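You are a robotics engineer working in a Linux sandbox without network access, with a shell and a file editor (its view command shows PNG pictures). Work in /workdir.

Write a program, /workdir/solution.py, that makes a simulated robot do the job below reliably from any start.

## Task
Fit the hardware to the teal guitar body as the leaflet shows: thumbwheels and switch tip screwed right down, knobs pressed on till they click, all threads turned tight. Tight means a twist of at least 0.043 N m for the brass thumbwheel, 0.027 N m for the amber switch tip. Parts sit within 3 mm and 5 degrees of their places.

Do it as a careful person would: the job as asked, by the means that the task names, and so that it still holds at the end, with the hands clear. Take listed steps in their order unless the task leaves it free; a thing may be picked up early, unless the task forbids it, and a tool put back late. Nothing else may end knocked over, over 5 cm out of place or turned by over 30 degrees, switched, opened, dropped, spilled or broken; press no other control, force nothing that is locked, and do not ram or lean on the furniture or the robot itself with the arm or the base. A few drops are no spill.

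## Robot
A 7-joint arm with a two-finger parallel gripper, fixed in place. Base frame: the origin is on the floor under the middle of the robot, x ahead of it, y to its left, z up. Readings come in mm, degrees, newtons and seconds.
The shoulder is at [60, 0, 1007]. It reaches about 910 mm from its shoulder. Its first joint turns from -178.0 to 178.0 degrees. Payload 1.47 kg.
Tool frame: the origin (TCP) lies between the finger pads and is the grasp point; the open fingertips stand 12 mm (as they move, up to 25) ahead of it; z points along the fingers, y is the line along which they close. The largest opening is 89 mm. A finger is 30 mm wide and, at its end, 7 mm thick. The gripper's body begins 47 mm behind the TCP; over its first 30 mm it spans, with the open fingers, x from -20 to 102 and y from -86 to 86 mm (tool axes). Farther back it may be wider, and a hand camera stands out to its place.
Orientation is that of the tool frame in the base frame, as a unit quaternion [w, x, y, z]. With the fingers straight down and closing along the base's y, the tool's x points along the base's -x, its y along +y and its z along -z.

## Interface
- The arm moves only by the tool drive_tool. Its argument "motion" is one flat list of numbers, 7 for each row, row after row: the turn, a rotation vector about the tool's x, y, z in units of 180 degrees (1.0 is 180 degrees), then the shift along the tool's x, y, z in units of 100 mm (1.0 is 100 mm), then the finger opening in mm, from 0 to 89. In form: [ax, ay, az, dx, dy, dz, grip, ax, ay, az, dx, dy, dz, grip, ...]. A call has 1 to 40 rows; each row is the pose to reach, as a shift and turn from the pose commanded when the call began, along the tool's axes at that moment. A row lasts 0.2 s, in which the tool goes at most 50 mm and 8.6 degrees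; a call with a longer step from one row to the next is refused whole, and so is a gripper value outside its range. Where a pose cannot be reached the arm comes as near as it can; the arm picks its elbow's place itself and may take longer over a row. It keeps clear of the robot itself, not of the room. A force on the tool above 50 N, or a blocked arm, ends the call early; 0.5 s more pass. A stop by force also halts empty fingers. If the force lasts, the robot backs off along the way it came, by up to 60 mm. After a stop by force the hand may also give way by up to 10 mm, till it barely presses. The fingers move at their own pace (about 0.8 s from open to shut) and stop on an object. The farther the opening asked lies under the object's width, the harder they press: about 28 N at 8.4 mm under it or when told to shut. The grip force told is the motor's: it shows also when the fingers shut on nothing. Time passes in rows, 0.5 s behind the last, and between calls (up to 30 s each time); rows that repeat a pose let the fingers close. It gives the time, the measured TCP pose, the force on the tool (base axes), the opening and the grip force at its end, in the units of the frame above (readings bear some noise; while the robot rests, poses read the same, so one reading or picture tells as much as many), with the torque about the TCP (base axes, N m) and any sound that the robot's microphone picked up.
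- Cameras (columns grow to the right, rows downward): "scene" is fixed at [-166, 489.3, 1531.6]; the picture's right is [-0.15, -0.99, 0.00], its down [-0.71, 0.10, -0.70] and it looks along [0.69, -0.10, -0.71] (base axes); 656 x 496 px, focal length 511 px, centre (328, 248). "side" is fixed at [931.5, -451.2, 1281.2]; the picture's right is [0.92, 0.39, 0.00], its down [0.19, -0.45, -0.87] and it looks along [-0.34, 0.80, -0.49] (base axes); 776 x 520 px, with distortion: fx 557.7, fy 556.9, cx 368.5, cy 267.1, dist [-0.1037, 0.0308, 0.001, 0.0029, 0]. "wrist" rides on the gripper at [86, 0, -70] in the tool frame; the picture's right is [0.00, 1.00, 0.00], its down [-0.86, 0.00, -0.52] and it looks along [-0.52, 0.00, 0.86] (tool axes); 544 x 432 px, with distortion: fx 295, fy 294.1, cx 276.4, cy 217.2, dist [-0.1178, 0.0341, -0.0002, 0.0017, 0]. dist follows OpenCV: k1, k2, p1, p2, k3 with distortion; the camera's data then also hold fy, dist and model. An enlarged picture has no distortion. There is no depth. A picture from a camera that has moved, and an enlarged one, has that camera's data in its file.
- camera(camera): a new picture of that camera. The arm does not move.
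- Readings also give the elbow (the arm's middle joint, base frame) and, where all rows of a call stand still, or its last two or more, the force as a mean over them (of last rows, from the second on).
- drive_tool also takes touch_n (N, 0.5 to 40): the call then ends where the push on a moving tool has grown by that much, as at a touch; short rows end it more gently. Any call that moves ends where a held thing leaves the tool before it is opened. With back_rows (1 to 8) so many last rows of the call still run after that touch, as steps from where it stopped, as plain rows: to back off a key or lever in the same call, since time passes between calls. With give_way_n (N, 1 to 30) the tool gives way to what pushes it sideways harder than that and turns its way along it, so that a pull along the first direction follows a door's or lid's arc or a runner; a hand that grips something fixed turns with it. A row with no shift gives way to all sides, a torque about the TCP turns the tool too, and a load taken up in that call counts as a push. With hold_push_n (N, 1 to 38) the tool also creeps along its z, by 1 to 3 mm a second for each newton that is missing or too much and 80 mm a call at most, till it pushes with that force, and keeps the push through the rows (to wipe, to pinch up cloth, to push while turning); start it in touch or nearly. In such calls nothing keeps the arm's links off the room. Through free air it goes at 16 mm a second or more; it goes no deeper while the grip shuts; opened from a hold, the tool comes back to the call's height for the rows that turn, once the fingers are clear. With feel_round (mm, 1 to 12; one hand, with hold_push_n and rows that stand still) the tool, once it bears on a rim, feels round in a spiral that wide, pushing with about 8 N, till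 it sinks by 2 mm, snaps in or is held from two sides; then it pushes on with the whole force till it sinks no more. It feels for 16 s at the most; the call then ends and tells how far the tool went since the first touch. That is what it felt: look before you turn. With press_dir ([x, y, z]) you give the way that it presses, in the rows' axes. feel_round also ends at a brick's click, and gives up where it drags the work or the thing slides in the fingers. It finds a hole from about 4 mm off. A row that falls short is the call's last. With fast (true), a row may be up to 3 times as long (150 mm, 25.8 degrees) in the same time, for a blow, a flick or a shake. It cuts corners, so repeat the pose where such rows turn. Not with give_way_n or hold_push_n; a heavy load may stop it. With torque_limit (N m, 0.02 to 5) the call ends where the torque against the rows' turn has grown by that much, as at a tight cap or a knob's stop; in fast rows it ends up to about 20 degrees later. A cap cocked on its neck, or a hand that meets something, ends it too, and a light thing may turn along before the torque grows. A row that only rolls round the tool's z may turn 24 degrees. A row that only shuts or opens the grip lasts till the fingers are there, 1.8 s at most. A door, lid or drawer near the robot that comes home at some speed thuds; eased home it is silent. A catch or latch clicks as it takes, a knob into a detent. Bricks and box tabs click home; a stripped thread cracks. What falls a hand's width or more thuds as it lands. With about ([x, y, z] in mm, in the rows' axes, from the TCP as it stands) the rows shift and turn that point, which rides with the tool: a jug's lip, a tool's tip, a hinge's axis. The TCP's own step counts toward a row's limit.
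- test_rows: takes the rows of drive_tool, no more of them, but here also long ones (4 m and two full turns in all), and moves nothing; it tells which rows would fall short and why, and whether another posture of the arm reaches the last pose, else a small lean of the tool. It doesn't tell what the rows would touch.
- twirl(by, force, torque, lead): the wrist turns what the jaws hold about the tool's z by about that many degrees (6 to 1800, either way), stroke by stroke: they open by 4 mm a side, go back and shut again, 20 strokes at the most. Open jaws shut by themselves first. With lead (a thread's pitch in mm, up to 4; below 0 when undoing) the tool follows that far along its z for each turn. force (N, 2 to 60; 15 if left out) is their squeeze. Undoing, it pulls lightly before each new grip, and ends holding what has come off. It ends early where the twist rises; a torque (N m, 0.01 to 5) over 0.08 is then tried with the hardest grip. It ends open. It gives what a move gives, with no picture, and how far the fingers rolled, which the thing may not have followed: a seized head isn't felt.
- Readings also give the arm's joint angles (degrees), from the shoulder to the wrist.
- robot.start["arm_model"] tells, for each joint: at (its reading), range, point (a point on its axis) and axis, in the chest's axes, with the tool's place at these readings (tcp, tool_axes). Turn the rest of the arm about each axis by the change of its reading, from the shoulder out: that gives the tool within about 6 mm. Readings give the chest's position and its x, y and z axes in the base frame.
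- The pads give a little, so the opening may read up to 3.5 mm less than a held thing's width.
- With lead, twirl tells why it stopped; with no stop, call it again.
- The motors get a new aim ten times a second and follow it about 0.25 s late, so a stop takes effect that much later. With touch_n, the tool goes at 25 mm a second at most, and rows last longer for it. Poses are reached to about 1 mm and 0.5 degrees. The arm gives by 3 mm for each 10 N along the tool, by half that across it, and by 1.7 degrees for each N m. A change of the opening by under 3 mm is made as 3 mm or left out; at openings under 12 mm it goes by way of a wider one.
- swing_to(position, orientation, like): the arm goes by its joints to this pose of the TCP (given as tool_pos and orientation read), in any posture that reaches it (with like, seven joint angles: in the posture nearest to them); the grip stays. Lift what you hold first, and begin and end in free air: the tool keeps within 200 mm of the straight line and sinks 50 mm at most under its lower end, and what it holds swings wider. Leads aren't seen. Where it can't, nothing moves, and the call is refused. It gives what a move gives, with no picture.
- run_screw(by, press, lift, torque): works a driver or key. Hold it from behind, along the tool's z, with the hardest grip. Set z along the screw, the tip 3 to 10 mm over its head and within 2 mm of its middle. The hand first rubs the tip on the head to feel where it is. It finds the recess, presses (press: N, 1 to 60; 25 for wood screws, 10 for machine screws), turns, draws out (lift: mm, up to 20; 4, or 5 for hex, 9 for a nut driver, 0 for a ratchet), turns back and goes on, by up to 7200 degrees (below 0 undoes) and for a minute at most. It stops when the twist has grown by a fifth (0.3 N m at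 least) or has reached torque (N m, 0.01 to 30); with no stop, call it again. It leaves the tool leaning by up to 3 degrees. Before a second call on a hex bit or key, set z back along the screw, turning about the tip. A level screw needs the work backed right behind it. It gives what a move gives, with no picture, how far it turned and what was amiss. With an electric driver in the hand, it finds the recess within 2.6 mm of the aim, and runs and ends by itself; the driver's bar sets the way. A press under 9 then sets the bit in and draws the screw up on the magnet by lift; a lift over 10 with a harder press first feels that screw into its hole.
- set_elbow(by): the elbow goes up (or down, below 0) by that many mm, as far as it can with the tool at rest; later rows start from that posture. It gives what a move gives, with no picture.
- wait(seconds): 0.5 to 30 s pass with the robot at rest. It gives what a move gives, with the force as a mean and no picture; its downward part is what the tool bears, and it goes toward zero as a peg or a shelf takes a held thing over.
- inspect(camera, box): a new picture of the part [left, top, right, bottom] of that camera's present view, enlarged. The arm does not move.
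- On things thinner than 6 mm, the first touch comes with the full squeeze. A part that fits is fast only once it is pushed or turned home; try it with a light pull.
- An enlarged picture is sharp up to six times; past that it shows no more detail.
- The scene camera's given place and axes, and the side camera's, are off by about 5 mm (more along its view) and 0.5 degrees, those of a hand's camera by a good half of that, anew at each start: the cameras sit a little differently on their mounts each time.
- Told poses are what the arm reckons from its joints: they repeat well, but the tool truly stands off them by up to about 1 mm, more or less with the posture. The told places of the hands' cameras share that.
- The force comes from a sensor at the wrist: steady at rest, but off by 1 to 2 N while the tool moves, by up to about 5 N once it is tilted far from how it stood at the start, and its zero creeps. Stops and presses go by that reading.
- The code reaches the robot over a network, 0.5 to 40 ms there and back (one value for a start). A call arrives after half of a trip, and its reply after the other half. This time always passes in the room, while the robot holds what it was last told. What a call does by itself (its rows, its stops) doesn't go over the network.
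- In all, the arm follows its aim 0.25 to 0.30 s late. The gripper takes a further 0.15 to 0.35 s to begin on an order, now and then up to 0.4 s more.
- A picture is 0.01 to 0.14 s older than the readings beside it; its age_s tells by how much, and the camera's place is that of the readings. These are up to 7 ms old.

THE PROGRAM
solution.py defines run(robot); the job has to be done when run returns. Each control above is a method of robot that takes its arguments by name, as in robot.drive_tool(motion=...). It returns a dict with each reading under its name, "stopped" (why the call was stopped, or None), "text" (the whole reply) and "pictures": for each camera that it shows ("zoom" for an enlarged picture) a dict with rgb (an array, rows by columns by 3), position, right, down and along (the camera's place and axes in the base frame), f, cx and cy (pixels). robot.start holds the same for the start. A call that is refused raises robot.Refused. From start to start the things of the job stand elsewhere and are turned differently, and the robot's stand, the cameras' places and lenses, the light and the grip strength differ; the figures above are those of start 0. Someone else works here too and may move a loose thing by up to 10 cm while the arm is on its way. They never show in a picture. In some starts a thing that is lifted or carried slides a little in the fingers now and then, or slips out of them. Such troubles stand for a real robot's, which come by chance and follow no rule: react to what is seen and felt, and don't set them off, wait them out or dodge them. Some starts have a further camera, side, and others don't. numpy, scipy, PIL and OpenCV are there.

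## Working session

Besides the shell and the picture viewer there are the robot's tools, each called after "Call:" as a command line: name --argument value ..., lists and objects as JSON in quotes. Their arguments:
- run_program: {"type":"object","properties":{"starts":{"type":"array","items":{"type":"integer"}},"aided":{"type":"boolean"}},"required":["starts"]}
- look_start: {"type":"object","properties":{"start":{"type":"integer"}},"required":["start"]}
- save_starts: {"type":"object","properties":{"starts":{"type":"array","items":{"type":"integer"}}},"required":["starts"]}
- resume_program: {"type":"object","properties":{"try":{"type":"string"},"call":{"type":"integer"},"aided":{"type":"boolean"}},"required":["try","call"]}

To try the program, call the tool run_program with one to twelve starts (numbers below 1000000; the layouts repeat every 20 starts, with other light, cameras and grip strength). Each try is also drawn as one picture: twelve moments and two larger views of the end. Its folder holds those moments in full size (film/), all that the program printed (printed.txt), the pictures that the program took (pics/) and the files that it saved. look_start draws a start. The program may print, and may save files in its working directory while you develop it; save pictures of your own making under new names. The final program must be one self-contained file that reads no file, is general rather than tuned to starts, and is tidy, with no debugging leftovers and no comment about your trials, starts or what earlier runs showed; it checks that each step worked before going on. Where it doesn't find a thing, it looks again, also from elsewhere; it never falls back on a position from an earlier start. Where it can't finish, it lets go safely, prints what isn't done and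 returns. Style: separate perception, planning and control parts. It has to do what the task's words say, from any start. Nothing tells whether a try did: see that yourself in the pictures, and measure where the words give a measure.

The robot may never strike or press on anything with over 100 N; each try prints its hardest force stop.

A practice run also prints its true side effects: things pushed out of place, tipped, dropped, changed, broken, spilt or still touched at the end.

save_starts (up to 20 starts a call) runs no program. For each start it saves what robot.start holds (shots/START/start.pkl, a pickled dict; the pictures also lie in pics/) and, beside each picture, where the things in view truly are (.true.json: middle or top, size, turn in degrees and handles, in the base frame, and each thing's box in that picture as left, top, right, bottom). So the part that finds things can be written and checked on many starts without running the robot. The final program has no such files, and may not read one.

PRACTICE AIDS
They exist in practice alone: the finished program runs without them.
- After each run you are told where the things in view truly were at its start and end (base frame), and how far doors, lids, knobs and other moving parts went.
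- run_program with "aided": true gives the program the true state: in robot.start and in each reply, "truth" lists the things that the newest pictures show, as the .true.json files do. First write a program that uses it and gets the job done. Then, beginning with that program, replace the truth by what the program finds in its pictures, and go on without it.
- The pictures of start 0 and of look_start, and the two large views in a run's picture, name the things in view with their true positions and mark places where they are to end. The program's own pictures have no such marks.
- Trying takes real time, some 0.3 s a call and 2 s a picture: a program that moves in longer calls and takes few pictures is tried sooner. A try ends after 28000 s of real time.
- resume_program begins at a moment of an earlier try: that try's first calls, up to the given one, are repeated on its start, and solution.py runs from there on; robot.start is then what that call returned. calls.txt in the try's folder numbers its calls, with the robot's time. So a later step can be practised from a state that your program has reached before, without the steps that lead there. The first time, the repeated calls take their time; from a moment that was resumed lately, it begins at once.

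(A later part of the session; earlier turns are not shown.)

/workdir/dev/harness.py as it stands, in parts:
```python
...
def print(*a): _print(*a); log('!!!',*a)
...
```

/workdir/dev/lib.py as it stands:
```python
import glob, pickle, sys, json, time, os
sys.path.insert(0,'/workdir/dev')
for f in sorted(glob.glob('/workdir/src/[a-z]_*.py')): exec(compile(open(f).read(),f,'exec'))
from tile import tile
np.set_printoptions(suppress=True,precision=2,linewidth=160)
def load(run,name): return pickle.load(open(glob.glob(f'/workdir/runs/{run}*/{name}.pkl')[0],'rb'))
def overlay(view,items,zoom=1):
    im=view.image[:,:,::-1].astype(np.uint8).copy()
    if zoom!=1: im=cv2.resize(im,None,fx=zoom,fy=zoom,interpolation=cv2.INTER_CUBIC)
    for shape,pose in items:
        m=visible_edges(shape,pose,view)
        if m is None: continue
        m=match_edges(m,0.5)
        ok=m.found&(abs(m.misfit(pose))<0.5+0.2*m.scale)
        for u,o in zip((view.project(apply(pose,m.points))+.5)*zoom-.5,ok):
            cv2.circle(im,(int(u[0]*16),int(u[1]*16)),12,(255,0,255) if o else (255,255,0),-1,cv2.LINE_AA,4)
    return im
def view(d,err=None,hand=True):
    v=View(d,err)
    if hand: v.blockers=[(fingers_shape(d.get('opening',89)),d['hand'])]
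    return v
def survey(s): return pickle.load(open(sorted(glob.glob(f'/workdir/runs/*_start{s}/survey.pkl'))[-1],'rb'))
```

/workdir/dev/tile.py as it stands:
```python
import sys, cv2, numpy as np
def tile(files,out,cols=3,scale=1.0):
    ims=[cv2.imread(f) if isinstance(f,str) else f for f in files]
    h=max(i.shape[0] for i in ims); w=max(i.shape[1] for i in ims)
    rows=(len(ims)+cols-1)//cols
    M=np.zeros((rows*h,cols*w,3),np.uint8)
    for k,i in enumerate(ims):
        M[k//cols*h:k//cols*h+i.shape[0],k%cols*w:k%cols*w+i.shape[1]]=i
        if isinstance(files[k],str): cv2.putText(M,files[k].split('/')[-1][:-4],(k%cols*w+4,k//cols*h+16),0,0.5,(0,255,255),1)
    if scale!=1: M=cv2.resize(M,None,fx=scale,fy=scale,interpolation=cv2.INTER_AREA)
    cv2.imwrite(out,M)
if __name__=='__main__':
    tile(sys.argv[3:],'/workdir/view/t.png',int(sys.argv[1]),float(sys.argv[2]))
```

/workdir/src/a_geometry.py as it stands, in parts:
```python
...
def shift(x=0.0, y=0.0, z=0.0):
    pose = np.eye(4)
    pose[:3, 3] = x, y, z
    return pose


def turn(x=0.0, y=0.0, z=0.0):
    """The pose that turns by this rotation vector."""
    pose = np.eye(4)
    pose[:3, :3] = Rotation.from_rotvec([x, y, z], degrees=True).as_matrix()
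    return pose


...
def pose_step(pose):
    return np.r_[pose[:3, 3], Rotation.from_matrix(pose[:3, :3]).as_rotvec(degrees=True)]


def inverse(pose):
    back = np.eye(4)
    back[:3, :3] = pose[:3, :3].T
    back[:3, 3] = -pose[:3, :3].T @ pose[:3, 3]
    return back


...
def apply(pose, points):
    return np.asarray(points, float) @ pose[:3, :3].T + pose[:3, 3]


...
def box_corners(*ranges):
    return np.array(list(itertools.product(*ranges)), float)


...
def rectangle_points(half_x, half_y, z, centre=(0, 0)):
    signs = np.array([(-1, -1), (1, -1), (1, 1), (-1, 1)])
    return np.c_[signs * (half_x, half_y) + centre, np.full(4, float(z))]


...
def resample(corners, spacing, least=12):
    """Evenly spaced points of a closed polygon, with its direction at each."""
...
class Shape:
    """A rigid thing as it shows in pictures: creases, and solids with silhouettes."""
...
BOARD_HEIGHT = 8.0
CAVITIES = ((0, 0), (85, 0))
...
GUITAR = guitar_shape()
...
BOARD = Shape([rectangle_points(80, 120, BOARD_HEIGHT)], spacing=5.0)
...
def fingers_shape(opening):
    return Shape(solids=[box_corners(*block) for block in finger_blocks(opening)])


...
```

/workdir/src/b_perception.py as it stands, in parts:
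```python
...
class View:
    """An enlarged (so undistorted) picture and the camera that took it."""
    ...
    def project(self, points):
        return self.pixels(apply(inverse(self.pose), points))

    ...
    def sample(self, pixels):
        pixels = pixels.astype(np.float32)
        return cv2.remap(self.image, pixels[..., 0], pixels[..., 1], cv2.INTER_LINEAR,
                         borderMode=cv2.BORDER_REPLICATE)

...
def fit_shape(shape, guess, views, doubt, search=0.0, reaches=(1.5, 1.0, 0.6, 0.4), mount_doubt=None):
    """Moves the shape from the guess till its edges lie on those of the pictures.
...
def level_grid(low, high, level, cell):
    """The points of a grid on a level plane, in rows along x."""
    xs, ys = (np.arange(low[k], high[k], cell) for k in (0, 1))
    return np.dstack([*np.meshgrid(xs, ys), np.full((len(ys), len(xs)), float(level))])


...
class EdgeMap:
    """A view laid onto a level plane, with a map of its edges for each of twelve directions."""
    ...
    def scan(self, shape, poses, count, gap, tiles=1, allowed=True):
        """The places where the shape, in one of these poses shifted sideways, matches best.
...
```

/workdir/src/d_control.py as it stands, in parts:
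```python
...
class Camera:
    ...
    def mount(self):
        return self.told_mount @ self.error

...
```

```bash
cd /workdir/runs/019_start4; grep -v '^   \[' log.txt | cut -c1-330 | head -70
```

```text
overview (array([ 419.94, -109.96,  779.8 ,   -0.04,   -0.03,  -87.87]), 0.7673352574525618)
fingers [ 1.06  0.39 -1.65 -0.02 -0.04  0.21] 0.5535625302602082
guitar [ 419.64 -110.01  782.27   -0.06   -0.05  -88.23] 0.8332930769042419
survey 1 ring(299.2,-60.4,-31.3 t0 s0.84) ring(418.3,-122.9,-32.9 t7 s0.90) pickub(302.7,59.3,-21.9 t0 s0.80) pickug(380.9,103.1,-21.9 t0 s0.79) knob(186.5,-102.5,9.8 t90 s0.49) knob(245.2,100.9,9.7 t90 s0.45) knob(151.5,-46.0,-32.1 t90 s0.41) thumb(-365.6,22.3,-24.1 t0 s0.65) thumb(-285.8,24.7,-24.2 t0 s0.71) plate(-323.2,-78.0
STATE 0 call 18 cpu 24
===== thumbwheel (-52, 37)
examine thumb(-285.8,24.7,-24.2 t0 s0.71) thumb(-285.4,24.5,-24.2 t0 s1.00)
plan w20 f-3.0 c0.8 o32/32 p0/0 r-5/5 at [435.32 175.99 777.23]
measured thumb(-285.4,24.5,-24.1 t0 s0.98)
plan w20 f-3.0 c0.8 o32/32 p0/0 r-5/5 at [435.28 176.02 777.32]
held [ 0.42  0.87 -0.08 -0.22 -0.06 -0.  ] 0.9875031844289109 [ 0.42  0.64 -0.32 -0.48 -0.17 -0.  ] 0.9875031844289109
seat [-0.42 -0.07 -0.04 -0.   -0.    0.  ] 0.8651314412632314
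left -1.5083043812403503
check (array([ 0.19, -0.02, -1.13, -0.32, -0.1 ,  0.  ]), 0.9396120578175436)
check (array([ 0.79,  1.28,  0.68, -1.46,  0.87, -0.  ]), 0.8653990397394815)
STATE 1 call 91 cpu 27
===== thumbwheel (-52, -37)
examine thumb(-364.1,22.6,-24.0 t0 s0.88) thumb(-364.8,22.8,-24.1 t0 s1.00)
plan w20 f-3.0 c0.8 o32/32 p-0/0 r5/3 at [431.05 255.67 777.18]
measured thumb(-364.9,22.7,-24.1 t0 s0.87)
plan w20 f-3.0 c0.8 o32/32 p0/0 r5/3 at [430.97 255.81 777.2 ]
held [-0.69  0.92 -0.13  0.12 -0.03 -0.  ] 0.9776560830682464 [-0.69  0.51 -0.55 -0.26 -0.11 -0.  ] 0.9776560830682464
seat [-0.01 -0.39 -0.13  0.   -0.    0.02] 0.8496815385474308
left -1.2682302111792296
check (array([-0.04, -0.09, -0.29,  0.18, -0.27,  0.  ]), 0.939447232339184)
check (array([ 0.23, -0.19,  3.03,  0.71,  1.74, -0.  ]), 0.857740440948463)
check (array([ 0.1 , -0.31,  0.9 ,  1.06, -0.25,  0.  ]), 0.9652680927206829)
STATE 2 call 220 cpu 31
===== black pickup (0, 0)
examine pickub(303.2,59.7,-21.8 t0 s0.80) pickub(302.4,60.9,-21.9 t0 s0.83)
plan w38 f15.0 c0.8 o50/50 p-0/-0 r-44/-19 at [ 489.54 -409.98  786.51]
measured pickub(302.6,60.5,-21.5 t0 s0.48)
!!! Trying again: the black pickup is no longer where it was.
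===== black pickup (0, 0)
round [ 488.7 -410.3  761.1] ring(299.6,-60.1,-31.2 t0 s0.84) ring(418.7,-122.6,-32.7 t7 s0.90) pickug(381.3,103.5,-21.8 t0 s0.79) knob(186.9,-102.1,10.0 t90 s0.49) knob(151.9,-45.6,-32.0 t90 s0.41) plate(-322.8,-77.5,-24.1 t0 s0.66) knob(-325.3,-25.7,-31.9 t0 s0.68) tip(-268.4,-23.8,-32.0 t0 s0.95) bridg(-325.3,69.8,-34.3 t0 s0
examine pickub(302.4,60.9,-21.9 t0 s0.83) pickub(302.8,59.9,-21.9 t0 s0.75)
plan w38 f15.0 c0.8 o50/50 p-0/-0 r-44/-19 at [ 488.53 -410.36  786.5 ]
measured pickub(302.7,59.4,-21.9 t0 s0.65)
plan w38 f15.0 c0.8 o50/50 p-0/-0 r-44/-19 at [ 487.98 -410.27  786.45]
held [ 0.61 -0.87 -0.23 -0.6   0.01  0.07] 0.8908043564405108 [ 0.58 -1.07 -0.41 -0.7   0.06  0.13] 0.9089179108536031
seat [ 0.5  -1.46  0.04 -0.   -0.    0.2 ] 0.8558296392423704
left -1.000706060160951
check (array([ 0.16, -0.03, -2.29,  0.33, -0.08,  0.06]), 0.7948425558814542)
STATE 3 call 253 cpu 34
===== gold pickup (85, 0)
examine pickug(381.2,103.6,-21.8 t0 s0.79) pickug(380.7,104.6,-22.0 t0 s0.87)
plan w38 f12.0 c0.9 o50/50 p-0/-0 r-19/-30 at [ 535.48 -487.03  783.5 ]
measured pickug(380.8,104.3,-21.7 t0 s0.57)
plan w38 f12.0 c0.9 o50/50 p0/-0 r-19/-30 at [ 535.17 -487.08  783.76]
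!!! Trying again: the part slipped out of the fingers.
===== gold pickup (85, 0)
round [ 519.9  -417.9   761.13] ring(298.9,-59.6,-31.2 t0 s0.84) ring(417.7,-122.6,-32.8 t7 s0.90) knob(186.0,-101.3,9.9 t90 s0.49) knob(151.3,-44.7,-32.0 t90 s0.41) plate(-323.5,-74.9,-24.1 t0 s0.66) knob(-325.9,-23.1,-31.9 t0 s0.68) tip(-268.9,-21.4,-32.0 t0 s0.95) bridg(-325.6,72.4,-34.4 t0 s0.54) tailp(-326.8,119.8,-35.0 t0 
examine pickug(384.3,129.8,-26.1 t8 s0.87) pickug(383.6,129.2,-24.7 t9 s0.93)
plan w38 f12.0 c1.4 o50/50 p7/15 r-23/-31 at [ 561.93 -487.47  783.85]
measured pickug(383.2,129.2,-25.0 t9 s0.89)
plan w38 f12.0 c1.3 o50/50 p6/15 r-23/-31 at [ 561.89 -487.77  783.6 ]
held [ 0.46 -0.63  0.2  -0.24 -0.06 -0.15] 0.8283912681550393 [ 0.47 -0.59  0.28 -0.21 -0.12 -0.18] 0.8509195697659416
seat [ 3.38 -0.02 -0.04  0.    0.    0.12] 0.6498174218351943
left 9.910690526593953
left after feeling 0.21069052659402132
check (array([-2.18,  0.03, -1.48,  0.3 , -2.62, -0.36]), 0.8257748798341079)
check (array([-2.1 ,  0.34, -1.35,  0.26, -3.44, -0.5 ]), 0.8885994323636287)
!!! Trying again: the gold pickup does not sit in its place.
===== gold pickup (85, 0)
check (array([-3.44,  1.18, -1.08, -0.09, -2.07, -0.45]), 0.6925196920824837)
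round [ 397.8 -200.3  761.1] ring(295.4,-60.3,-31.2 t0 s0.84) ring(414.1,-123.4,-32.7 t7 s0.90) plate(-327.1,-74.1,-24.1 t0 s0.66) knob(-329.4,-22.3,-31.9 t0 s0.68) tip(-272.4,-20.8,-32.0 t0 s0.95) bridg(-328.8,73.1,-34.3 t0 s0.54) tailp(-330.0,120.6,-35.0 t0 s0.53) knob(-383.2,-23.1,-31.8 t0 s0.78) pickug(82.1,0.3,-0.2 t4 s0.89
examine pickug(82.1,0.3,-0.2 t4 s0.89) None
round [373.78  -5.11 760.96] ring(295.4,-60.3,-31.2 t0 s0.84) ring(414.1,-123.4,-32.7 t7 s0.90) plate(-327.1,-74.1,-24.1 t0 s0.66) knob(-329.4,-22.3,-31.9 t0 s0.68) tip(-272.4,-20.8,-32.0 t0 s0.95) bridg(-328.8,73.1,-34.3 t0 s0.54) tailp(-330.0,120.6,-35.0 t0 s0.53) knob(-383.2,-23.1,-31.8 t0 s0.78)
round [ 421.15 -203.49  761.21] ring(295.4,-60.3,-31.2 t0 s0.84) ring(414.1,-123.4,-32.7 t7 s0.90) plate(-327.1,-74.1,-24.1 t0 s0.66) knob(-329.4,-22.3,-31.9 t0 s0.68) tip(-272.4,-20.8,-32.0 t0 s0.95) bridg(-328.8,73.1,-34.3 t0 s0.54) tailp(-330.0,120.6,-35.0 t0 s0.53) knob(-383.2,-23.1,-31.8 t0 s0.78)
round [ 375.61 -460.35  761.54] ring(295.4,-60.3,-31.2 t0 s0.84) ring(414.1,-123.4,-32.7 t7 s0.90) plate(-327.1,-74.1,-24.1 t0 s0.66) knob(-329.4,-22.3,-31.9 t0 s0.68) tip(-272.4,-20.8,-32.0 t0 s0.95) bridg(-328.8,73.1,-34.3 t0 s0.54) tailp(-330.0,120.6,-35.0 t0 s0.53) knob(-383.2,-23.1,-31.8 t0 s0.78)
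```

```bash
cd /workdir/runs/019_start4; awk '/STATE 0/,/STATE 1/' log.txt | grep '^   \[' | cut -c4-150 | sed 's/drive //; s/hold_push_n=3 torque_limit=0.05/HP/'
```

```text
[19] 7r g89.0 t46.3 p[402.6,160.0,871.8] F[-0.8,-1.2,0.0] T0.07 w88.9/0.2 q[28,-21,-8,170,-20,0,14] 
[22] 8r g32.0 t52.0 p[435.6,175.7,827.3] F[0.1,-0.3,0.0] T0.0 w32.0/0.0 q[46,3,-21,139,2,38,-6] 
[24] 4r g32.0 t53.5 p[435.5,175.6,827.3] F[0.1,-0.2,0.1] T0.0 w32.0/0.0 q[46,3,-21,139,2,38,-6] 
[25] 14r g32.0 touch_n=4 t56.8 p[435.4,175.4,777.4] F[0.2,-0.1,0.1] T0.01 w32.0/0.2 q[45,11,-19,140,7,29,-10] 
[26] 3r g14.0 t58.6 p[435.3,175.5,777.4] F[0.2,-0.2,0.0] T0.01 w18.4/18.6 q[45,11,-19,140,7,29,-10] 
[27] wait  t59.6 p[435.3,175.5,777.4] F[0.1,-0.1,0.1] T0.01 w18.4/18.8 q[45,11,-19,140,7,29,-10] 
[28] 3r g14.0 t60.7 p[435.7,174.7,790.5] F[-0.1,-0.3,-0.3] T0.0 w18.4/18.7 q[45,9,-20,140,6,32,-9] 
[29] 11r g14.0 t63.5 p[443.1,-54.8,836.0] F[0.1,-0.2,-0.1] T0.01 w18.4/18.4 q[26,-4,-35,144,-4,39,8] 
[32] 3r g14.0 t64.8 p[453.6,-57.0,831.5] F[0.0,-0.3,-0.1] T0.0 w18.4/18.4 q[26,-1,-35,143,-1,38,6] 
[33] 2r g14.0 t65.8 p[453.4,-56.9,831.4] F[-0.1,-0.3,-0.1] T0.0 w18.4/18.5 q[26,-1,-35,143,-1,38,6] 
[34] 2r g14.0 t66.8 p[454.4,-55.8,831.1] F[0.0,-0.2,-0.1] T0.01 w18.4/18.5 q[27,0,-35,142,-1,38,6] 
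[35] 2r g14.0 t67.7 p[453.3,-56.4,831.1] F[0.0,-0.3,0.0] T0.01 w18.4/18.9 q[26,-1,-35,143,-1,38,6] 
[36] 2r g14.0 t68.7 p[453.9,-56.1,831.1] F[-0.1,-0.2,0.1] T0.01 w18.4/18.6 q[27,-1,-34,143,-2,37,6] 
[37] wait  t69.7 p[453.9,-56.1,831.1] F[-0.2,-0.3,0.0] T0.0 w18.4/18.0 q[26,-1,-34,143,-2,37,6] 
[38] 12r g14.0 touch_n=5 t72.8 p[453.8,-56.1,810.0] F[1.0,-0.4,-2.4] T0.0 w18.4/16.3 q[26,3,-34,144,2,33,3] ['stopped in row 12: touch']
[39] wait  t73.8 p[453.8,-56.0,811.0] F[0.0,-0.3,-0.1] T0.01 w18.4/15.8 q[26,3,-34,144,2,34,3] 
[40] 1r g14.0 touch_n=5 t74.5 p[454.1,-56.0,809.9] F[0.1,-0.3,0.8] T0.0 w18.4/16.4 q[26,3,-34,144,2,33,3] 
[41] wait  t75.5 p[454.0,-56.0,809.9] F[0.2,-0.2,0.9] T-0.01 w18.4/15.4 q[26,3,-34,144,2,33,3] 
[42] 1r g14.0 touch_n=4.15 t76.3 p[454.0,-56.0,809.8] F[0.2,-0.4,0.9] T0.0 w18.4/16.5 q[26,3,-34,144,2,33,3] 
[43] wait  t77.3 p[454.0,-56.0,809.8] F[0.2,-0.3,1.0] T0.0 w18.4/16.1 q[26,3,-34,144,2,33,3] 
[44] 3r g32.0 t78.8 p[454.0,-56.1,809.2] F[0.0,-0.4,0.0] T0.02 w31.7/0.0 q[26,3,-34,144,2,33,3] 
[45] 5r g32.0 t80.4 p[453.8,-56.0,859.6] F[-0.1,-0.2,-0.2] T0.01 w31.7/0.1 q[26,-5,-34,141,-5,43,8] 
[47] 17r g30.0 t84.4 p[454.9,-56.3,836.1] F[0.2,-0.3,-0.1] T0.01 w28.8/0.1 q[28,-1,-36,142,-1,39,-99] 
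[48] 3r g30.0 t85.6 p[455.0,-56.3,836.2] F[0.1,-0.3,-0.1] T0.01 w28.8/0.1 q[28,-1,-36,142,-1,39,-99] 
[49] 1r g30.0 t86.3 p[454.9,-56.3,836.2] F[0.1,-0.4,0.0] T0.01 w28.8/0.1 q[28,-1,-36,142,-1,39,-115] 
[50] 2r g30.0 touch_n=6 t88.1 p[454.3,-56.6,811.4] F[0.1,-0.3,0.1] T0.02 w28.8/0.1 q[27,3,-35,143,3,35,-118] 
[51] wait  t89.1 p[454.5,-56.6,811.7] F[0.1,-0.4,0.1] T0.02 w28.8/0.0 q[27,3,-35,143,3,35,-118] 
[52] 3r g14.0 t91.2 p[455.1,-56.6,810.8] F[0.5,-0.3,0.2] T0.0 w19.4/21.7 q[27,3,-35,143,3,34,-118] 
[53] wait  t92.2 p[455.1,-56.6,810.9] F[0.3,-0.4,0.1] T0.0 w19.4/21.6 q[27,3,-35,143,3,34,-118] 
[54] 15r g14.0 HP t97.0 p[455.6,-56.6,809.5] F[0.8,1.6,5.0] T0.01 w19.4/16.6 q[33,4,-41,143,5,34,99] 
[55] 3r g30.0 t99.2 p[455.6,-56.6,809.5] F[0.1,-0.4,0.1] T0.0 w29.5/0.1 q[33,4,-41,143,5,34,99] 
[56] 11r g30.0 t102.0 p[455.0,-56.4,808.3] F[0.1,-0.3,-0.1] T0.0 w29.5/0.1 q[17,4,-25,143,3,34,-114] 
[57] 2r g30.0 touch_n=6 t102.9 p[453.9,-56.9,809.3] F[0.0,-0.4,0.0] T0.01 w29.5/0.1 q[17,3,-26,143,2,34,-114] 
[58] wait  t103.9 p[454.0,-56.9,809.3] F[0.1,-0.4,0.1] T0.02 w29.5/0.0 q[17,3,-26,143,2,34,-114] 
[59] 3r g14.0 t106.0 p[455.4,-56.5,810.1] F[2.8,-1.1,0.9] T0.02 w20.2/21.8 q[17,3,-25,143,3,34,-114] 
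[60] wait  t107.0 p[455.4,-56.4,810.1] F[2.9,-0.9,0.8] T0.01 w20.2/21.6 q[17,3,-25,143,3,34,-114] 
[61] 15r g14.0 HP t111.1 p[455.4,-56.7,809.3] F[1.7,-1.1,4.2] T0.02 w20.2/21.7 q[23,3,-31,143,3,34,100] 
[62] 3r g30.0 t113.0 p[455.4,-56.7,809.4] F[0.1,-0.3,-0.2] T0.01 w29.9/0.0 q[23,3,-31,143,3,34,100] 
[63] 11r g30.0 t115.8 p[453.7,-56.3,807.2] F[-0.2,-0.3,-0.6] T0.0 w29.9/0.0 q[10,3,-18,143,2,34,-114] 
[64] 2r g30.0 touch_n=6 t116.7 p[453.9,-56.3,808.4] F[0.1,-0.5,-0.1] T0.0 w29.9/0.0 q[10,3,-18,143,2,34,-114] 
[65] wait  t117.7 p[453.9,-56.3,808.4] F[0.1,-0.5,-0.1] T0.0 w29.9/0.1 q[10,3,-18,143,2,34,-114] 
[66] 3r g14.0 t119.3 p[455.6,-56.1,808.9] F[2.5,0.8,-0.2] T0.01 w19.4/21.6 q[10,3,-18,143,2,34,-115] 
[67] wait  t120.3 p[455.6,-56.2,808.9] F[2.4,0.7,-0.2] T-0.01 w19.4/21.3 q[10,3,-18,143,2,34,-115] 
[68] 15r g14.0 HP t125.2 p[455.3,-57.2,808.1] F[1.8,-0.5,3.5] T0.01 w19.4/17.4 q[17,4,-25,143,2,34,100] 
[69] 3r g30.0 t127.0 p[453.4,-56.9,806.7] F[-0.8,-0.7,2.7] T-0.02 w29.5/0.0 q[17,4,-25,143,3,34,99] 
[70] 11r g30.0 t129.7 p[454.3,-56.5,807.2] F[-0.2,-1.9,3.4] T-0.02 w29.5/0.2 q[5,3,-13,143,1,34,-114] 
[71] 2r g30.0 touch_n=6 t130.6 p[454.2,-54.8,808.7] F[0.0,-0.4,-0.2] T0.0 w29.5/0.1 q[5,3,-13,143,1,34,-113] 
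[72] wait  t131.7 p[454.3,-55.0,808.7] F[-0.1,-0.4,-0.2] T0.0 w29.5/0.0 q[5,3,-13,143,1,34,-113] 
[73] 3r g14.0 t133.7 p[454.6,-54.9,808.9] F[2.5,0.7,0.0] T0.01 w18.4/16.6 q[5,3,-13,143,1,34,-113] 
[74] wait  t134.8 p[454.7,-54.9,808.9] F[2.5,0.8,-0.1] T0.01 w18.4/16.2 q[5,3,-13,143,1,34,-113] 
[75] 15r g14.0 HP t139.1 p[454.6,-58.4,808.3] F[0.8,-5.3,1.7] T0.02 w18.4/15.8 q[12,3,-20,143,2,34,99] 
[76] 3r g30.0 t141.1 p[454.6,-58.5,808.3] F[0.3,-0.2,-0.1] T0.01 w29.5/0.0 q[11,3,-20,143,2,34,99] 
[77] 11r g30.0 t143.8 p[454.6,-55.5,807.2] F[0.0,-0.2,0.0] T0.0 w29.5/0.0 q[1,3,-9,143,1,34,-114] 
[78] 2r g30.0 touch_n=6 t144.8 p[456.2,-56.1,810.5] F[0.0,-0.3,-0.1] T0.02 w29.5/0.0 q[1,3,-9,142,1,35,-114] 
[79] wait  t145.8 p[456.1,-56.1,810.3] F[0.0,-0.1,0.0] T0.01 w29.5/0.2 q[1,3,-9,143,1,35,-114] 
[80] 3r g14.0 t147.9 p[455.3,-56.3,809.9] F[-2.6,-1.5,0.5] T0.01 w19.1/17.1 q[1,3,-9,143,1,34,-114] 
[81] wait  t148.9 p[455.2,-56.1,809.8] F[-2.6,-1.2,0.3] T0.01 w19.1/16.5 q[1,3,-9,143,1,34,-114] 
[82] 15r g14.0 HP t153.1 p[455.1,-58.0,809.3] F[0.0,-0.8,0.2] T-0.07 w18.4/15.9 q[8,3,-16,143,1,34,99] ['stopped
[83] 3r g11.0 t154.7 p[455.1,-58.0,809.3] F[0.2,-0.3,0.1] T-0.02 w18.4/28.3 q[8,3,-16,143,1,34,99] 
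[84] wait  t155.7 p[455.1,-58.0,809.3] F[0.2,-0.1,0.1] T0.0 w18.4/28.7 q[8,3,-16,143,1,34,99] 
[85] 3r g11.0 t156.8 p[455.0,-58.0,809.3] F[-0.1,-0.3,0.1] T0.05 w18.4/27.9 q[8,3,-16,143,1,34,103] 
[86] 3r g11.0 t158.0 p[455.0,-57.9,809.2] F[-0.3,-0.3,0.0] T0.06 w18.4/28.3 q[8,3,-17,143,1,34,106] 
[87] 3r g11.0 t159.1 p[455.0,-57.8,809.2] F[0.0,0.1,0.0] T0.22 w18.7/27.4 q[9,3,-17,143,1,34,110] 
[88] wait  t160.1 p[454.9,-57.7,809.2] F[-0.1,0.4,-0.1] T0.17 w18.7/27.9 q[9,3,-17,143,1,34,110] 
[89] 3r g30.0 t161.7 p[454.9,-57.7,809.2] F[0.2,-0.3,0.1] T0.02 w29.5/0.0 q[9,3,-17,143,1,34,111] 
[90] 5r g30.0 t163.2 p[455.5,-58.1,859.2] F[0.0,-0.4,0.0] T0.0 w29.5/0.1 q[8,-4,-17,140,-2,43,113] 
```

```bash
cd /workdir/runs/019_start4; tail -1 log.txt; ls pics/*.png | wc -l; ls o*.jpg | head -50 | tr '\n' ' '; cat > /workdir/dev/m.py <<'E'
import cv2,numpy as np,sys,os
fs=sys.argv[2:]; n=int(sys.argv[1]); w=1500//n if n>2 else 544; h=int(w*432/544)
ims=[cv2.resize(cv2.imread(f),(w,h),interpolation=cv2.INTER_AREA) for f in fs]
for im,f in zip(ims,fs): cv2.putText(im,os.path.basename(f)[:-4],(5,16),0,0.5,(0,255,255),1)
while len(ims)%n: ims.append(ims[0]*0)
cv2.imwrite('/tmp/m.png',np.vstack([np.hstack(ims[k:k+n]) for k in range(0,len(ims),n)]))
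E
awk '/STATE 3/,/does not sit/' log.txt | grep '^   \[' | cut -c4-170 | sed 's/drive //' | sed -n '4,34p'
```

```text
cpu 188
139
o0020_examine0.jpg o0023_take0.jpg o0023_take1.jpg o0030_held0.jpg o0031_seat0.jpg o0046_check0.jpg o0091_check0.jpg o0093_examine0.jpg o0096_take0.jpg o0096_take1.jpg o0103_held0.jpg o0104_seat0.jpg o0116_check0.jpg o0218_check0.jpg o0220_check0.jpg o0222_examine0.jpg o0225_take0.jpg o0225_take1.jpg o0231_examine0.jpg o0234_take0.jpg o0234_take1.jpg o0241_held0.jpg o0242_seat0.jpg o0253_check0.jpg o0255_examine0.jpg o0258_take0.jpg o0258_take1.jpg o0270_examine0.jpg o0273_take0.jpg o0273_take1.jpg o0280_held0.jpg o0281_seat0.jpg o0312_check0.jpg o0314_check0.jpg o0318_check0.jpg o0322_examine0.jpg o0458_examine0.jpg o0463_check0.jpg o0467_examine0.jpg [260] 14r g50.0 touch_n=4 t413.1 p[534.8,-486.9,783.9] F[-0.3,-0.5,0.2] T0.0 w50.0/0.1 q[-36,56,-17,66,17,61,-27] 
[261] 3r g32.0 t415.2 p[534.9,-486.9,784.1] F[-0.6,-0.2,0.8] T0.0 w38.2/27.5 q[-36,56,-17,66,17,61,-27] 
[262] wait  t416.2 p[534.9,-486.9,784.1] F[-0.2,-0.5,0.2] T0.01 w38.2/27.3 q[-36,56,-17,66,17,61,-27] 
[263] 3r g32.0 t417.3 p[534.4,-486.8,798.1] F[-0.3,-0.4,-1.3] T0.0 w38.2/27.2 q[-36,54,-17,66,16,62,-26] 
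[264] 13r g32.0 t418.9 p[519.9,-417.9,834.1] F[-0.2,-0.6,0.6] T0.01 w32.0/0.1 q[-29,38,-18,87,13,57,-30] ['stopped in row 4: the held thing left the tool']
[265] 3r g50.0 t420.4 p[519.8,-418.0,834.0] F[-0.4,-0.4,0.2] T0.0 w50.0/0.0 q[-29,38,-18,87,13,57,-30] 
[266] 5r g50.0 t422.0 p[519.7,-417.6,884.1] F[-0.4,-0.3,0.1] T0.01 w50.0/0.0 q[-29,35,-18,84,12,63,-28] 
[267] 8r g89.0 t424.8 p[513.3,-417.7,919.5] F[-1.0,-0.5,0.3] T0.02 w88.9/0.1 q[-35,21,-12,104,24,43,-54] 
[269] 6r g89.0 t427.9 p[546.2,-487.6,875.4] F[-1.2,-0.3,0.3] T0.04 w88.9/0.0 q[-40,38,-11,85,27,45,-55] 
[272] 7r g50.0 t431.3 p[562.9,-483.5,833.5] F[-0.7,-0.2,0.3] T0.02 w50.0/0.0 q[-30,49,-20,72,16,54,-31] 
[274] 4r g50.0 t433.1 p[562.4,-485.2,833.8] F[-0.7,-0.1,0.3] T0.02 w50.0/0.0 q[-32,50,-19,69,17,56,-31] 
[275] 14r g50.0 touch_n=4 t436.4 p[561.6,-488.1,783.4] F[-0.5,-0.1,0.3] T0.01 w50.0/0.1 q[-32,54,-18,70,18,51,-31] 
[276] 3r g32.0 t438.7 p[561.6,-488.1,783.5] F[-0.5,-0.2,0.4] T0.01 w38.2/27.5 q[-32,54,-18,70,18,51,-31] 
[277] wait  t439.7 p[561.6,-488.1,783.5] F[-0.5,-0.2,0.5] T0.0 w38.2/27.3 q[-32,54,-18,70,18,51,-31] 
[278] 3r g32.0 t440.9 p[562.2,-486.8,797.2] F[-0.5,-0.1,-1.1] T0.01 w38.2/27.8 q[-32,53,-18,70,18,53,-31] 
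[279] 13r g32.0 t444.1 p[400.9,-195.8,853.3] F[-0.5,-0.6,-1.0] T0.03 w38.2/27.3 q[-19,-11,-14,153,14,25,-46] 
[282] 5r g32.0 t445.9 p[418.8,-199.3,823.8] F[-0.8,-0.5,-1.0] T0.02 w38.2/27.5 q[-16,-2,-14,151,22,20,-51] 
[283] 2r g32.0 t446.8 p[418.2,-198.3,824.4] F[-0.8,-0.6,-0.9] T0.02 w38.2/27.6 q[-16,-3,-14,151,23,20,-53] 
[284] 2r g32.0 t447.8 p[419.5,-198.7,823.7] F[-0.8,-0.5,-1.0] T0.02 w38.2/27.1 q[-16,-2,-14,151,22,20,-52] 
[285] 2r g32.0 t448.7 p[418.1,-198.2,824.6] F[-0.7,-0.5,-1.1] T0.03 w38.2/27.2 q[-16,-2,-14,151,21,21,-51] 
[286] 2r g32.0 t449.6 p[418.5,-198.6,823.6] F[-0.9,-0.7,-1.1] T0.04 w38.2/27.5 q[-16,-2,-14,151,23,20,-52] 
[287] wait  t450.7 p[418.6,-198.6,823.6] F[-0.8,-0.6,-1.1] T0.03 w38.2/27.5 q[-16,-2,-14,151,23,20,-52] 
[288] 9r g32.0 touch_n=5 t452.2 p[418.8,-198.9,818.8] F[-1.2,-0.4,0.7] T0.03 w38.2/27.8 q[-15,-1,-14,151,25,19,-54] ['stopped in row 5: touch']
[289] wait  t453.2 p[418.8,-198.9,818.8] F[-1.0,-0.4,0.2] T0.03 w38.2/27.4 q[-15,-1,-14,151,24,19,-54] 
[290] 7r g32.0 touch_n=3.63 t454.4 p[418.6,-198.6,818.8] F[-1.3,-0.5,0.9] T0.04 w38.2/26.8 q[-15,-2,-14,151,24,19,-54] ['stopped in row 3: touch']
[291] wait  t455.4 p[418.7,-198.7,818.7] F[-1.0,-0.5,0.2] T0.04 w38.2/27.5 q[-15,-2,-14,151,24,18,-54] 
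[292] 7r g32.0 touch_n=3.59 t456.4 p[418.9,-199.0,818.7] F[-1.3,-0.5,0.7] T0.04 w38.2/27.3 q[-15,-1,-14,151,24,18,-54] ['stopped in row 3: touch']
[293] wait  t457.4 p[418.5,-198.3,818.8] F[-0.9,-1.1,0.2] T0.03 w38.2/27.1 q[-15,-2,-14,151,24,18,-54] 
[294] 7r g32.0 touch_n=3.68 t458.6 p[418.7,-198.3,818.8] F[-0.9,-0.5,0.9] T0.04 w38.2/27.4 q[-15,-2,-14,151,24,18,-54] ['stopped in row 3: touch']
[295] wait  t459.6 p[418.7,-198.3,818.8] F[-0.9,-0.4,0.6] T0.04 w38.2/26.8 q[-15,-2,-14,151,24,18,-54] 
[296] 7r g32.0 touch_n=3.3 t460.7 p[418.9,-198.6,818.8] F[-1.0,-0.5,0.8] T0.05 w38.2/27.3 q[-15,-2,-14,151,24,18,-54] ['stopped in row 3: touch']
```

```bash
cd /workdir/runs/019_start4; python3 ../../dev/m.py 4 o0225_take0.jpg o0225_take1.jpg o0241_held0.jpg o0242_seat0.jpg o0253_check0.jpg o0258_take1.jpg o0280_held0.jpg o0281_seat0.jpg o0312_check0.jpg o0314_check0.jpg o0218_check0.jpg o0220_check0.jpg; awk '/STATE 1/,/STATE 2/' log.txt | grep 'HP\|hold_push\|g11' | cut -c4-170 | sed 's/drive //; s/hold_push_n=3 torque_limit=0.05/HP/' | cut -c1-100 | awk '{printf "%s %s %s %s %s| ", $1,$3,$4=="HP"?$6:$5,$4=="HP"?$7:"",$4=="HP"?$8" "$9:$7}'; grep -B1 "did not get" log.txt | cut -c1-300
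```

```text
[124] g14.0 p[380.7,-58.3,810.6] F[1.4,1.1,2.8] T0.01 w18.4/15.9| [131] g14.0 p[380.5,-58.5,808.9] F[1.7,1.9,2.4] T0.01 w18.4/14.5| [138] g14.0 p[380.6,-59.1,809.1] F[-1.0,0.0,3.3] T0.01 w19.4/21.8| [145] g14.0 p[380.7,-58.7,808.8] F[0.3,-0.3,0.1] T0.0 w19.4/16.9| [152] g14.0 p[380.6,-58.8,810.1] F[0.4,0.2,0.2] T0.01 w19.1/21.5| [153] g11.0 p[380.6,-58.8,810.1]  T0.01| [155] g11.0 p[380.6,-58.8,810.1]  T0.0| [156] g11.0 p[380.7,-58.8,810.0]  T0.0| [157] g11.0 p[380.7,-58.8,810.0]  T0.02| [158] g11.0 p[380.7,-58.8,810.0]  T0.0| [159] g11.0 p[380.7,-58.9,810.0]  T0.01| [160] g11.0 p[380.7,-58.9,810.0]  T0.0| [161] g11.0 p[380.7,-58.9,810.0]  T0.0| [162] g11.0 p[380.7,-58.9,810.0]  T0.0| [163] g11.0 p[380.7,-58.9,810.0]  T0.0| [164] g11.0 p[380.7,-58.9,810.0]  T0.0| [165] g11.0 p[380.7,-58.9,810.0]  T0.01| [166] g11.0 p[380.7,-58.9,810.0]  T0.0| [167] g11.0 p[380.7,-58.9,810.0]  T0.01| [168] g11.0 p[380.7,-58.9,810.0]  T0.0| [169] g11.0 p[380.9,-58.9,809.9]  T0.0| [170] g11.0 p[380.9,-58.9,809.9]  T-0.01| [171] g11.0 p[380.9,-59.0,809.9]  T0.0| [172] g11.0 p[380.9,-59.0,809.9]  T0.0| [173] g11.0 p[380.9,-59.0,809.9]  T0.01| [174] g11.0 p[380.9,-59.0,809.9]  T0.0| [175] g11.0 p[380.8,-59.1,809.9]  T-0.01| [176] g11.0 p[380.8,-59.1,809.9]  T0.01| [177] g11.0 p[380.7,-59.1,809.9]  T0.01| [178] g11.0 p[380.7,-59.1,809.9]  T0.02| [179] g11.0 p[380.7,-59.1,809.9]  T0.0| [180] g11.0 p[380.7,-59.1,809.9]  T0.0| [181] g11.0 p[380.7,-59.1,809.8]  T0.01| [182] g11.0 p[380.7,-59.1,809.8]  T0.0| [183] g11.0 p[380.7,-59.1,809.8]  T0.0| [184] g11.0 p[380.7,-59.1,809.8]  T0.0| [185] g11.0 p[380.7,-59.0,809.8]  T0.0| [186] g11.0 p[380.7,-59.0,809.8]  T0.0| [187] g11.0 p[380.6,-59.0,809.8]  T0.01| [188] g11.0 p[380.6,-59.0,809.8]  T0.0| [189] g11.0 p[380.6,-59.0,809.8]  T0.01| [190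] g11.0 p[380.6,-59.0,809.8]  T0.01| [191] g11.0 p[380.6,-59.0,809.8]  T0.01| [192] g11.0 p[380.6,-59.0,809.8]  T0.0| [193] g11.0 p[380.5,-59.0,809.7]  T0.0| [194] g11.0 p[380.5,-59.0,809.7]  T0.01| [195] g11.0 p[380.5,-59.0,809.7]  T0.01| [196] g11.0 p[380.5,-59.0,809.7]  T0.01| [197] g11.0 p[380.5,-59.0,809.7]  T0.0| [198] g11.0 p[380.5,-59.0,809.7]  T0.01| [199] g11.0 p[380.5,-58.9,809.7]  T0.0| [200] g11.0 p[380.5,-58.9,809.7]  T0.01| [201] g11.0 p[380.5,-58.9,809.7]  T0.01| [202] g11.0 p[380.5,-58.9,809.7]  T0.01| [209] g14.0 p[380.7,-58.5,809.8] F[-0.8,-0.9,0.0] T-0.03 w18.4/15.1| [210] g11.0 p[380.7,-58.5,809.8]  T0.01| [212] g11.0 p[380.7,-58.5,809.8]  T0.08| [213] g11.0 p[380.8,-58.5,809.8]  T0.07| [214] g11.0 p[380.8,-58.3,809.8]  T0.23|    [371] drive 40r g89.0 t635.6 p[561.9,-501.9,1047.6] F[-0.9,-0.3,0.3] T0.03 w88.9/0.0 q[-41,57,-21,22,19,92,-4] ['out of reach, approached as far as the arm can: row 37 (row 37: the arm is stretched; short by 19.0 mm and 2.0 degrees)']
!!! Trying again: the arm did not get where it was sent.
--
   [384] drive 36r g89.0 t671.9 p[531.3,-465.8,1034.8] F[-0.3,-0.9,0.1] T0.01 w88.9/0.1 q[-42,52,-10,28,8,100,-35] ['out of reach, approached as far as the arm can: row 6 (row 6: the arm is stretched; short by 9.0 mm and 0.0 degrees)']
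!!! Trying again: the arm did not get where it was sent.
--
   [389] drive 27r g89.0 t680.2 p[537.1,-510.1,946.9] F[-0.3,-0.8,0.2] T0.02 w88.9/0.0 q[-44,65,-16,21,15,95,30] ['out of reach, approached as far as the arm can: row 4 (row 4: the arm is stretched; short by 12.0 mm and 0.0 degrees)']
!!! Trying again: the arm did not get where it was sent.
--
   [516] drive 40r g89.0 t1019.3 p[573.9,-486.8,1047.4] F[-0.9,-0.3,0.1] T0.03 w88.9/0.0 q[-38,58,-28,20,25,94,-4] ['out of reach, approached as far as the arm can: row 37 (row 37: the arm is stretched; short by 38.0 mm and 3.0 degrees)']
!!! Trying again: the arm did not get where it was sent.
```

View /tmp/m.png

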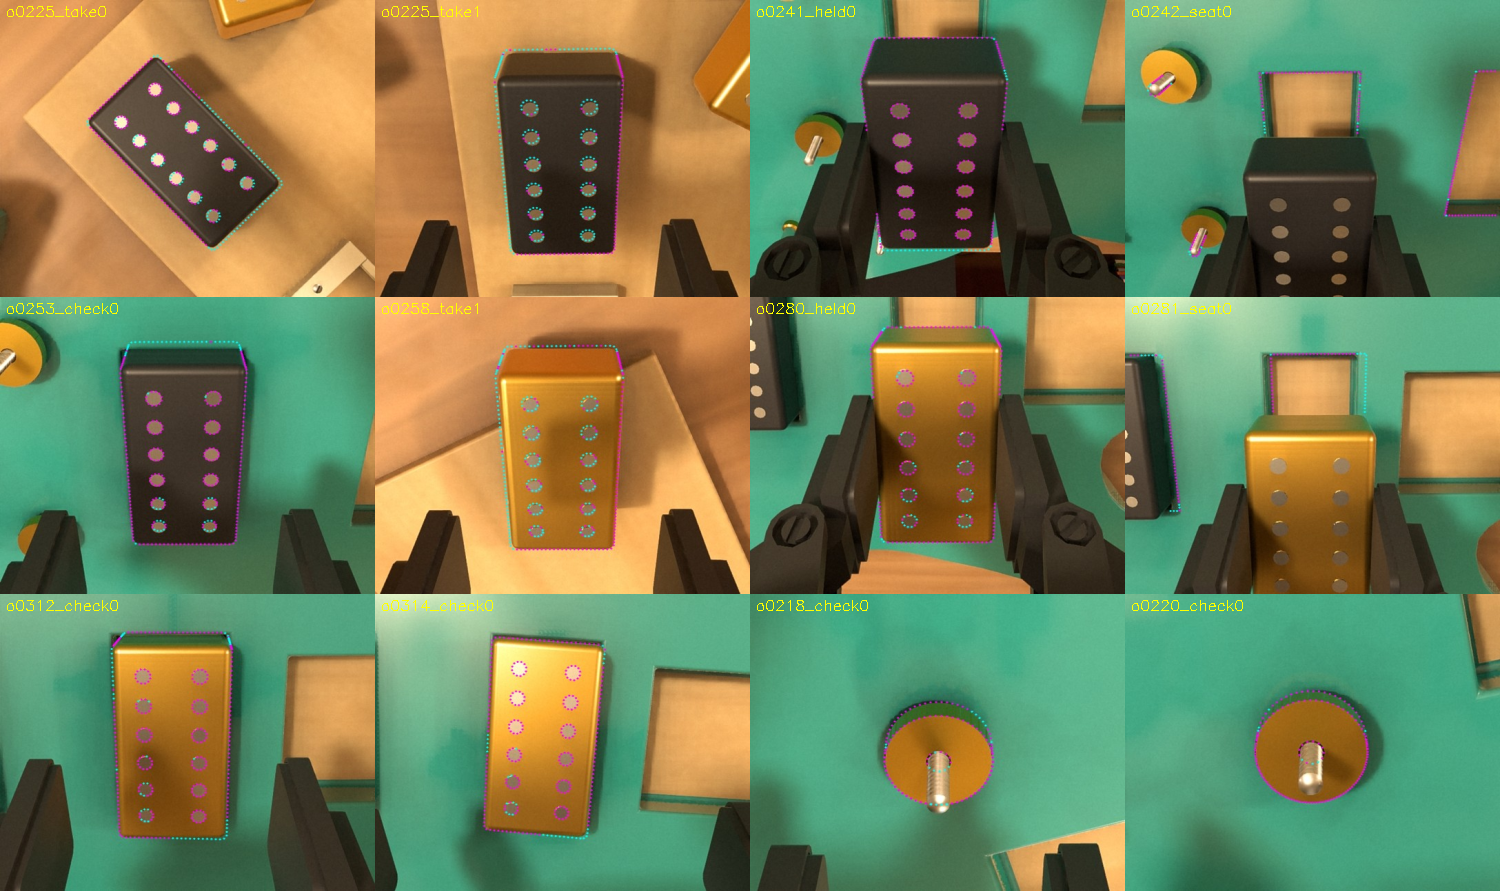

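```bash
cd /workdir/dev && cat > t25.py <<'E'
from lib import *
for s in (20,24,27,31,38):
    d=survey(s); V=[view(v,d['error']) for v in d['cal']]; G=d['G']; out=[]
    for z in np.arange(-20,-8,1.):
        sh=Shape([rectangle_points(19.85,35.85,z,c) for c in CAVITIES]); sh.solids=GUITAR.solids
        f=fit_shape(sh,G,V,[1e-3]*6,reaches=(0.6,)); out.append(f'{z:.0f}:{f.score:.2f}')
    print(s,*out)
d=survey(24); v=view(d['cal'][0],d['error']); G=d['G']
grid=level_grid((60,-60),(200,60),0,0.25); im=v.sample(v.project(apply(G,grid)))
cv2.imwrite('/tmp/m.png',np.hstack([v.image[:,:,::-1],np.pad(im[::-1,:,::-1],((0,0),(0,0),(0,0)))[:432]]))
E
python3 t25.py
```

```text
20 -20:0.06 -19:0.04 -18:0.30 -17:0.29 -16:0.40 -15:0.58 -14:0.12 -13:0.14 -12:0.39 -11:0.04 -10:0.60 -9:0.61
24 -20:0.04 -19:0.04 -18:0.32 -17:0.30 -16:0.34 -15:0.60 -14:0.21 -13:0.17 -12:0.31 -11:0.05 -10:0.55 -9:0.71
27 -20:0.04 -19:0.02 -18:0.28 -17:0.29 -16:0.42 -15:0.59 -14:0.20 -13:0.15 -12:0.32 -11:0.04 -10:0.42 -9:0.65
31 -20:0.06 -19:0.04 -18:0.26 -17:0.30 -16:0.24 -15:0.57 -14:0.33 -13:0.14 -12:0.21 -11:0.04 -10:0.52 -9:0.69
38 -20:0.03 -19:0.05 -18:0.30 -17:0.29 -16:0.43 -15:0.59 -14:0.09 -13:0.19 -12:0.38 -11:0.04 -10:0.48 -9:0.64Traceback (most recent call last):
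  File "/workdir/dev/t25.py", line 10, in <module>
    cv2.imwrite('/tmp/m.png',np.hstack([v.image[:,:,::-1],np.pad(im[::-1,:,::-1],((0,0),(0,0),(0,0)))[:432]]))
                             ~~~~~~~~~^^^^^^^^^^^^^^^^^^^^^^^^^^^^^^^^^^^^^^^^^^^^^^^^^^^^^^^^^^^^^^^^^^^^^^^
    return _nx.concatenate(arrs, 1, dtype=dtype, casting=casting)
           ~~~~~~~~~~~~~~~^^^^^^^^^^^^^^^^^^^^^^^^^^^^^^^^^^^^^^^
ValueError: all the input array dimensions except for the concatenation axis must match exactly, but along dimension 0, the array at index 0 has size 435 and the array at index 1 has size 432
```

```bash
cd /workdir/dev && cat > t25.py <<'E'
from lib import *
d=survey(24); G=d['G']; ims=[]
for k,(lo,hi) in ((1,((-30,-45),(30,45))),(0,((55,-45),(115,45)))):
    v=view(d['cal'][k],d['error']); u=v.project(apply(G,box_corners((lo[0],hi[0]),(lo[1],hi[1]),(0,)))); a=u.min(0).astype(int).clip(0); b=u.max(0).astype(int); z=700/(b-a)[1]
    im=cv2.resize(v.image[a[1]:b[1],a[0]:b[0],::-1].astype(np.uint8),None,fx=z,fy=z,interpolation=cv2.INTER_CUBIC)
    for dep,col in ((-1.2,(0,0,255)),(-9,(255,0,255)),(-12,(255,0,0)),(-15,(0,255,255))):
        for p in (v.project(apply(G,resample(rectangle_points(19.85,35.85,dep,CAVITIES[1-k]),12)[0]))-a+.5)*z: cv2.circle(im,tuple(int(x) for x in p),2,col,-1)
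    ims.append(im[:690])
cv2.imwrite('/tmp/m.png',np.hstack(ims))
E
python3 t25.py
```

```text
(no output)
```

View /tmp/m.png

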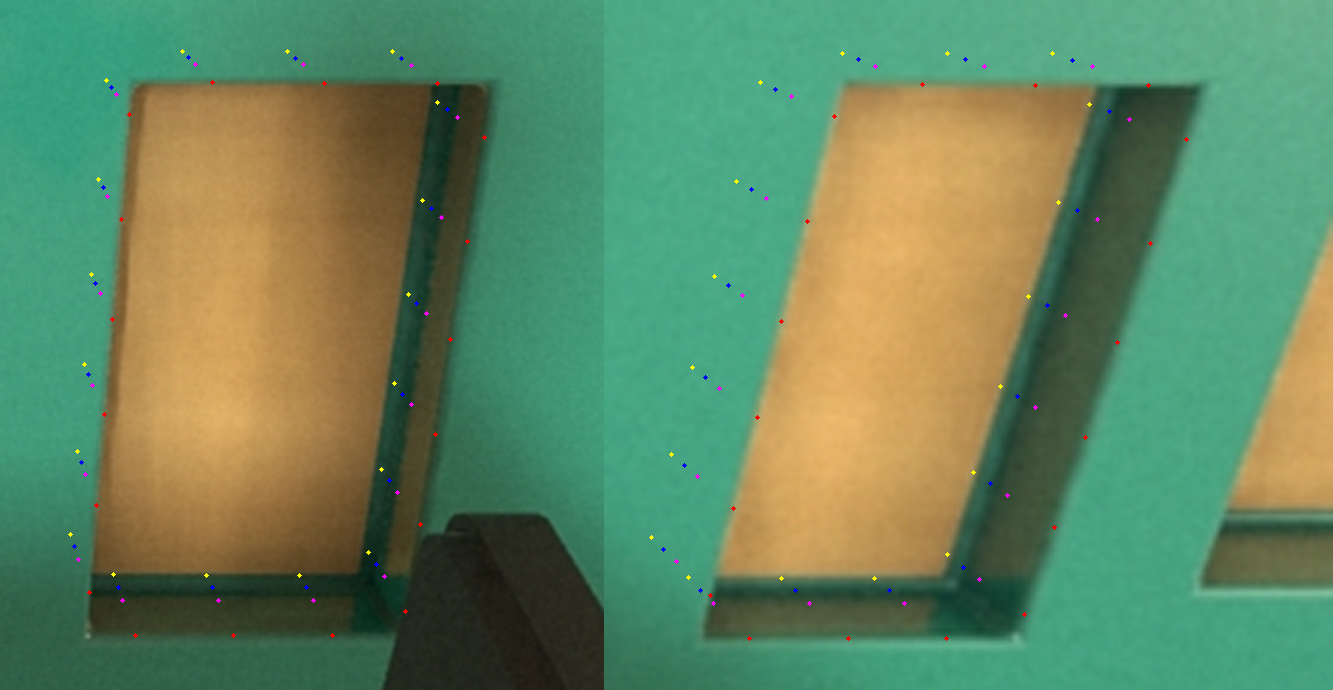

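```bash
cd /workdir/dev && cat > t25.py <<'E'
from lib import *
D=[survey(s) for s in (20,24,27,31,38)]; VV=[[view(v,d['error']) for v in d['cal']] for d in D]
for z in (-11,-12,-13):
  out=[]
  for inset in (0.5,1,1.25,1.5,1.75,2,2.5):
    sh=Shape([rectangle_points(19.85-inset,35.85-inset,z,c) for c in CAVITIES]); sh.solids=GUITAR.solids
    out.append(f"{inset}:{np.mean([fit_shape(sh,d['G'],V,[1e-3]*6,reaches=(0.6,)).score for d,V in zip(D,VV)]):.2f}")
  print(z,*out)
E
python3 t25.py
```

```text
-11 0.5:0.33 1:0.34 1.25:0.18 1.5:0.03 1.75:0.03 2:0.17 2.5:0.81
-12 0.5:0.23 1:0.02 1.25:0.06 1.5:0.21 1.75:0.64 2:0.95 2.5:0.89
-13 0.5:0.05 1:0.46 1.25:0.71 1.5:0.96 1.75:0.93 2:0.53 2.5:0.10
```

```bash
cd /workdir/dev && cat >> lib.py <<'E'
def state(run,k): return pickle.load(open(glob.glob(f'/workdir/runs/{run}*/state{k}.pkl')[0],'rb'))
def pic(run,n,err,opening=89):
    f=glob.glob(f'/workdir/runs/{run}*/pics/{n:03d}_zoom.png')[0]; d=json.load(open(f[:-3]+'json')); d['rgb']=cv2.imread(f)[:,:,::-1]
    v=View(d,err); mount=shift(86,0,-70); mount[:3,:3]=np.array([[0,1,0],[-0.857,0,-0.515],[-0.515,0,0.857]]).T
    v.hand=v.told@inverse(mount); v.blockers=[(fingers_shape(opening),v.hand)]; return v
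E
ls ../runs/019_start4/pics | head -24 | tr '\n' ' '; cat ../runs/019_start4/pics/018_zoom.json; cat > t26.py <<'E'
from lib import *
d=state('019',0); V=[pic('019',n,d['error']) for n in (16,18)]; level=d['G'][2,3]-42
poses = [shift(z=level) @ turn(z=yaw) for yaw in range(0, 180, 2)]
guesses = [guess for view in V for guess in EdgeMap(view, level + BOARD_HEIGHT, 3.0).scan(BOARD, poses, 2, 20)]
F=[fit_shape(BOARD, guess, V, (5, 5, 0.3, 0.1, 0.1, 2), reaches=(5, 3, 2, 1)) for guess in guesses]
for f in F: print(pose_step(f.pose),f.score)
f=max(F,key=lambda f:f.score)
cv2.imwrite('/tmp/m.png',np.hstack([overlay(v,[(BOARD,f.pose)])[:430] for v in V]))
E
python3 t26.py
```

```text
000_scene.json 000_scene.png 000_side.json 000_side.png 000_wrist.json 000_wrist.png 001_scene.json 001_scene.png 006_zoom.json 006_zoom.png 008_zoom.json 008_zoom.png 009_zoom.json 009_zoom.png 010_zoom.json 010_zoom.png 011_zoom.json 011_zoom.png 014_zoom.json 014_zoom.png 016_zoom.json 016_zoom.png 019_zoom.json 019_zoom.png cat: ../runs/019_start4/pics/018_zoom.json: No such file or directory
Traceback (most recent call last):
  File "/workdir/dev/t26.py", line 2, in <module>
    d=state('019',0); V=[pic('019',n,d['error']) for n in (16,18)]; level=d['G'][2,3]-42
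                         ~~~^^^^^^^^^^^^^^^^^^^^
  File "/workdir/dev/lib.py", line 25, in pic
    f=glob.glob(f'/workdir/runs/{run}*/pics/{n:03d}_zoom.png')[0]; d=json.load(open(f[:-3]+'json')); d['rgb']=cv2.imread(f)[:,:,::-1]
      ~~~~~~~~~~~~~~~~~~~~~~~~~~~~~~~~~~~~~~~~~~~~~~~~~~~~~~~~^^^
IndexError: list index out of range
```

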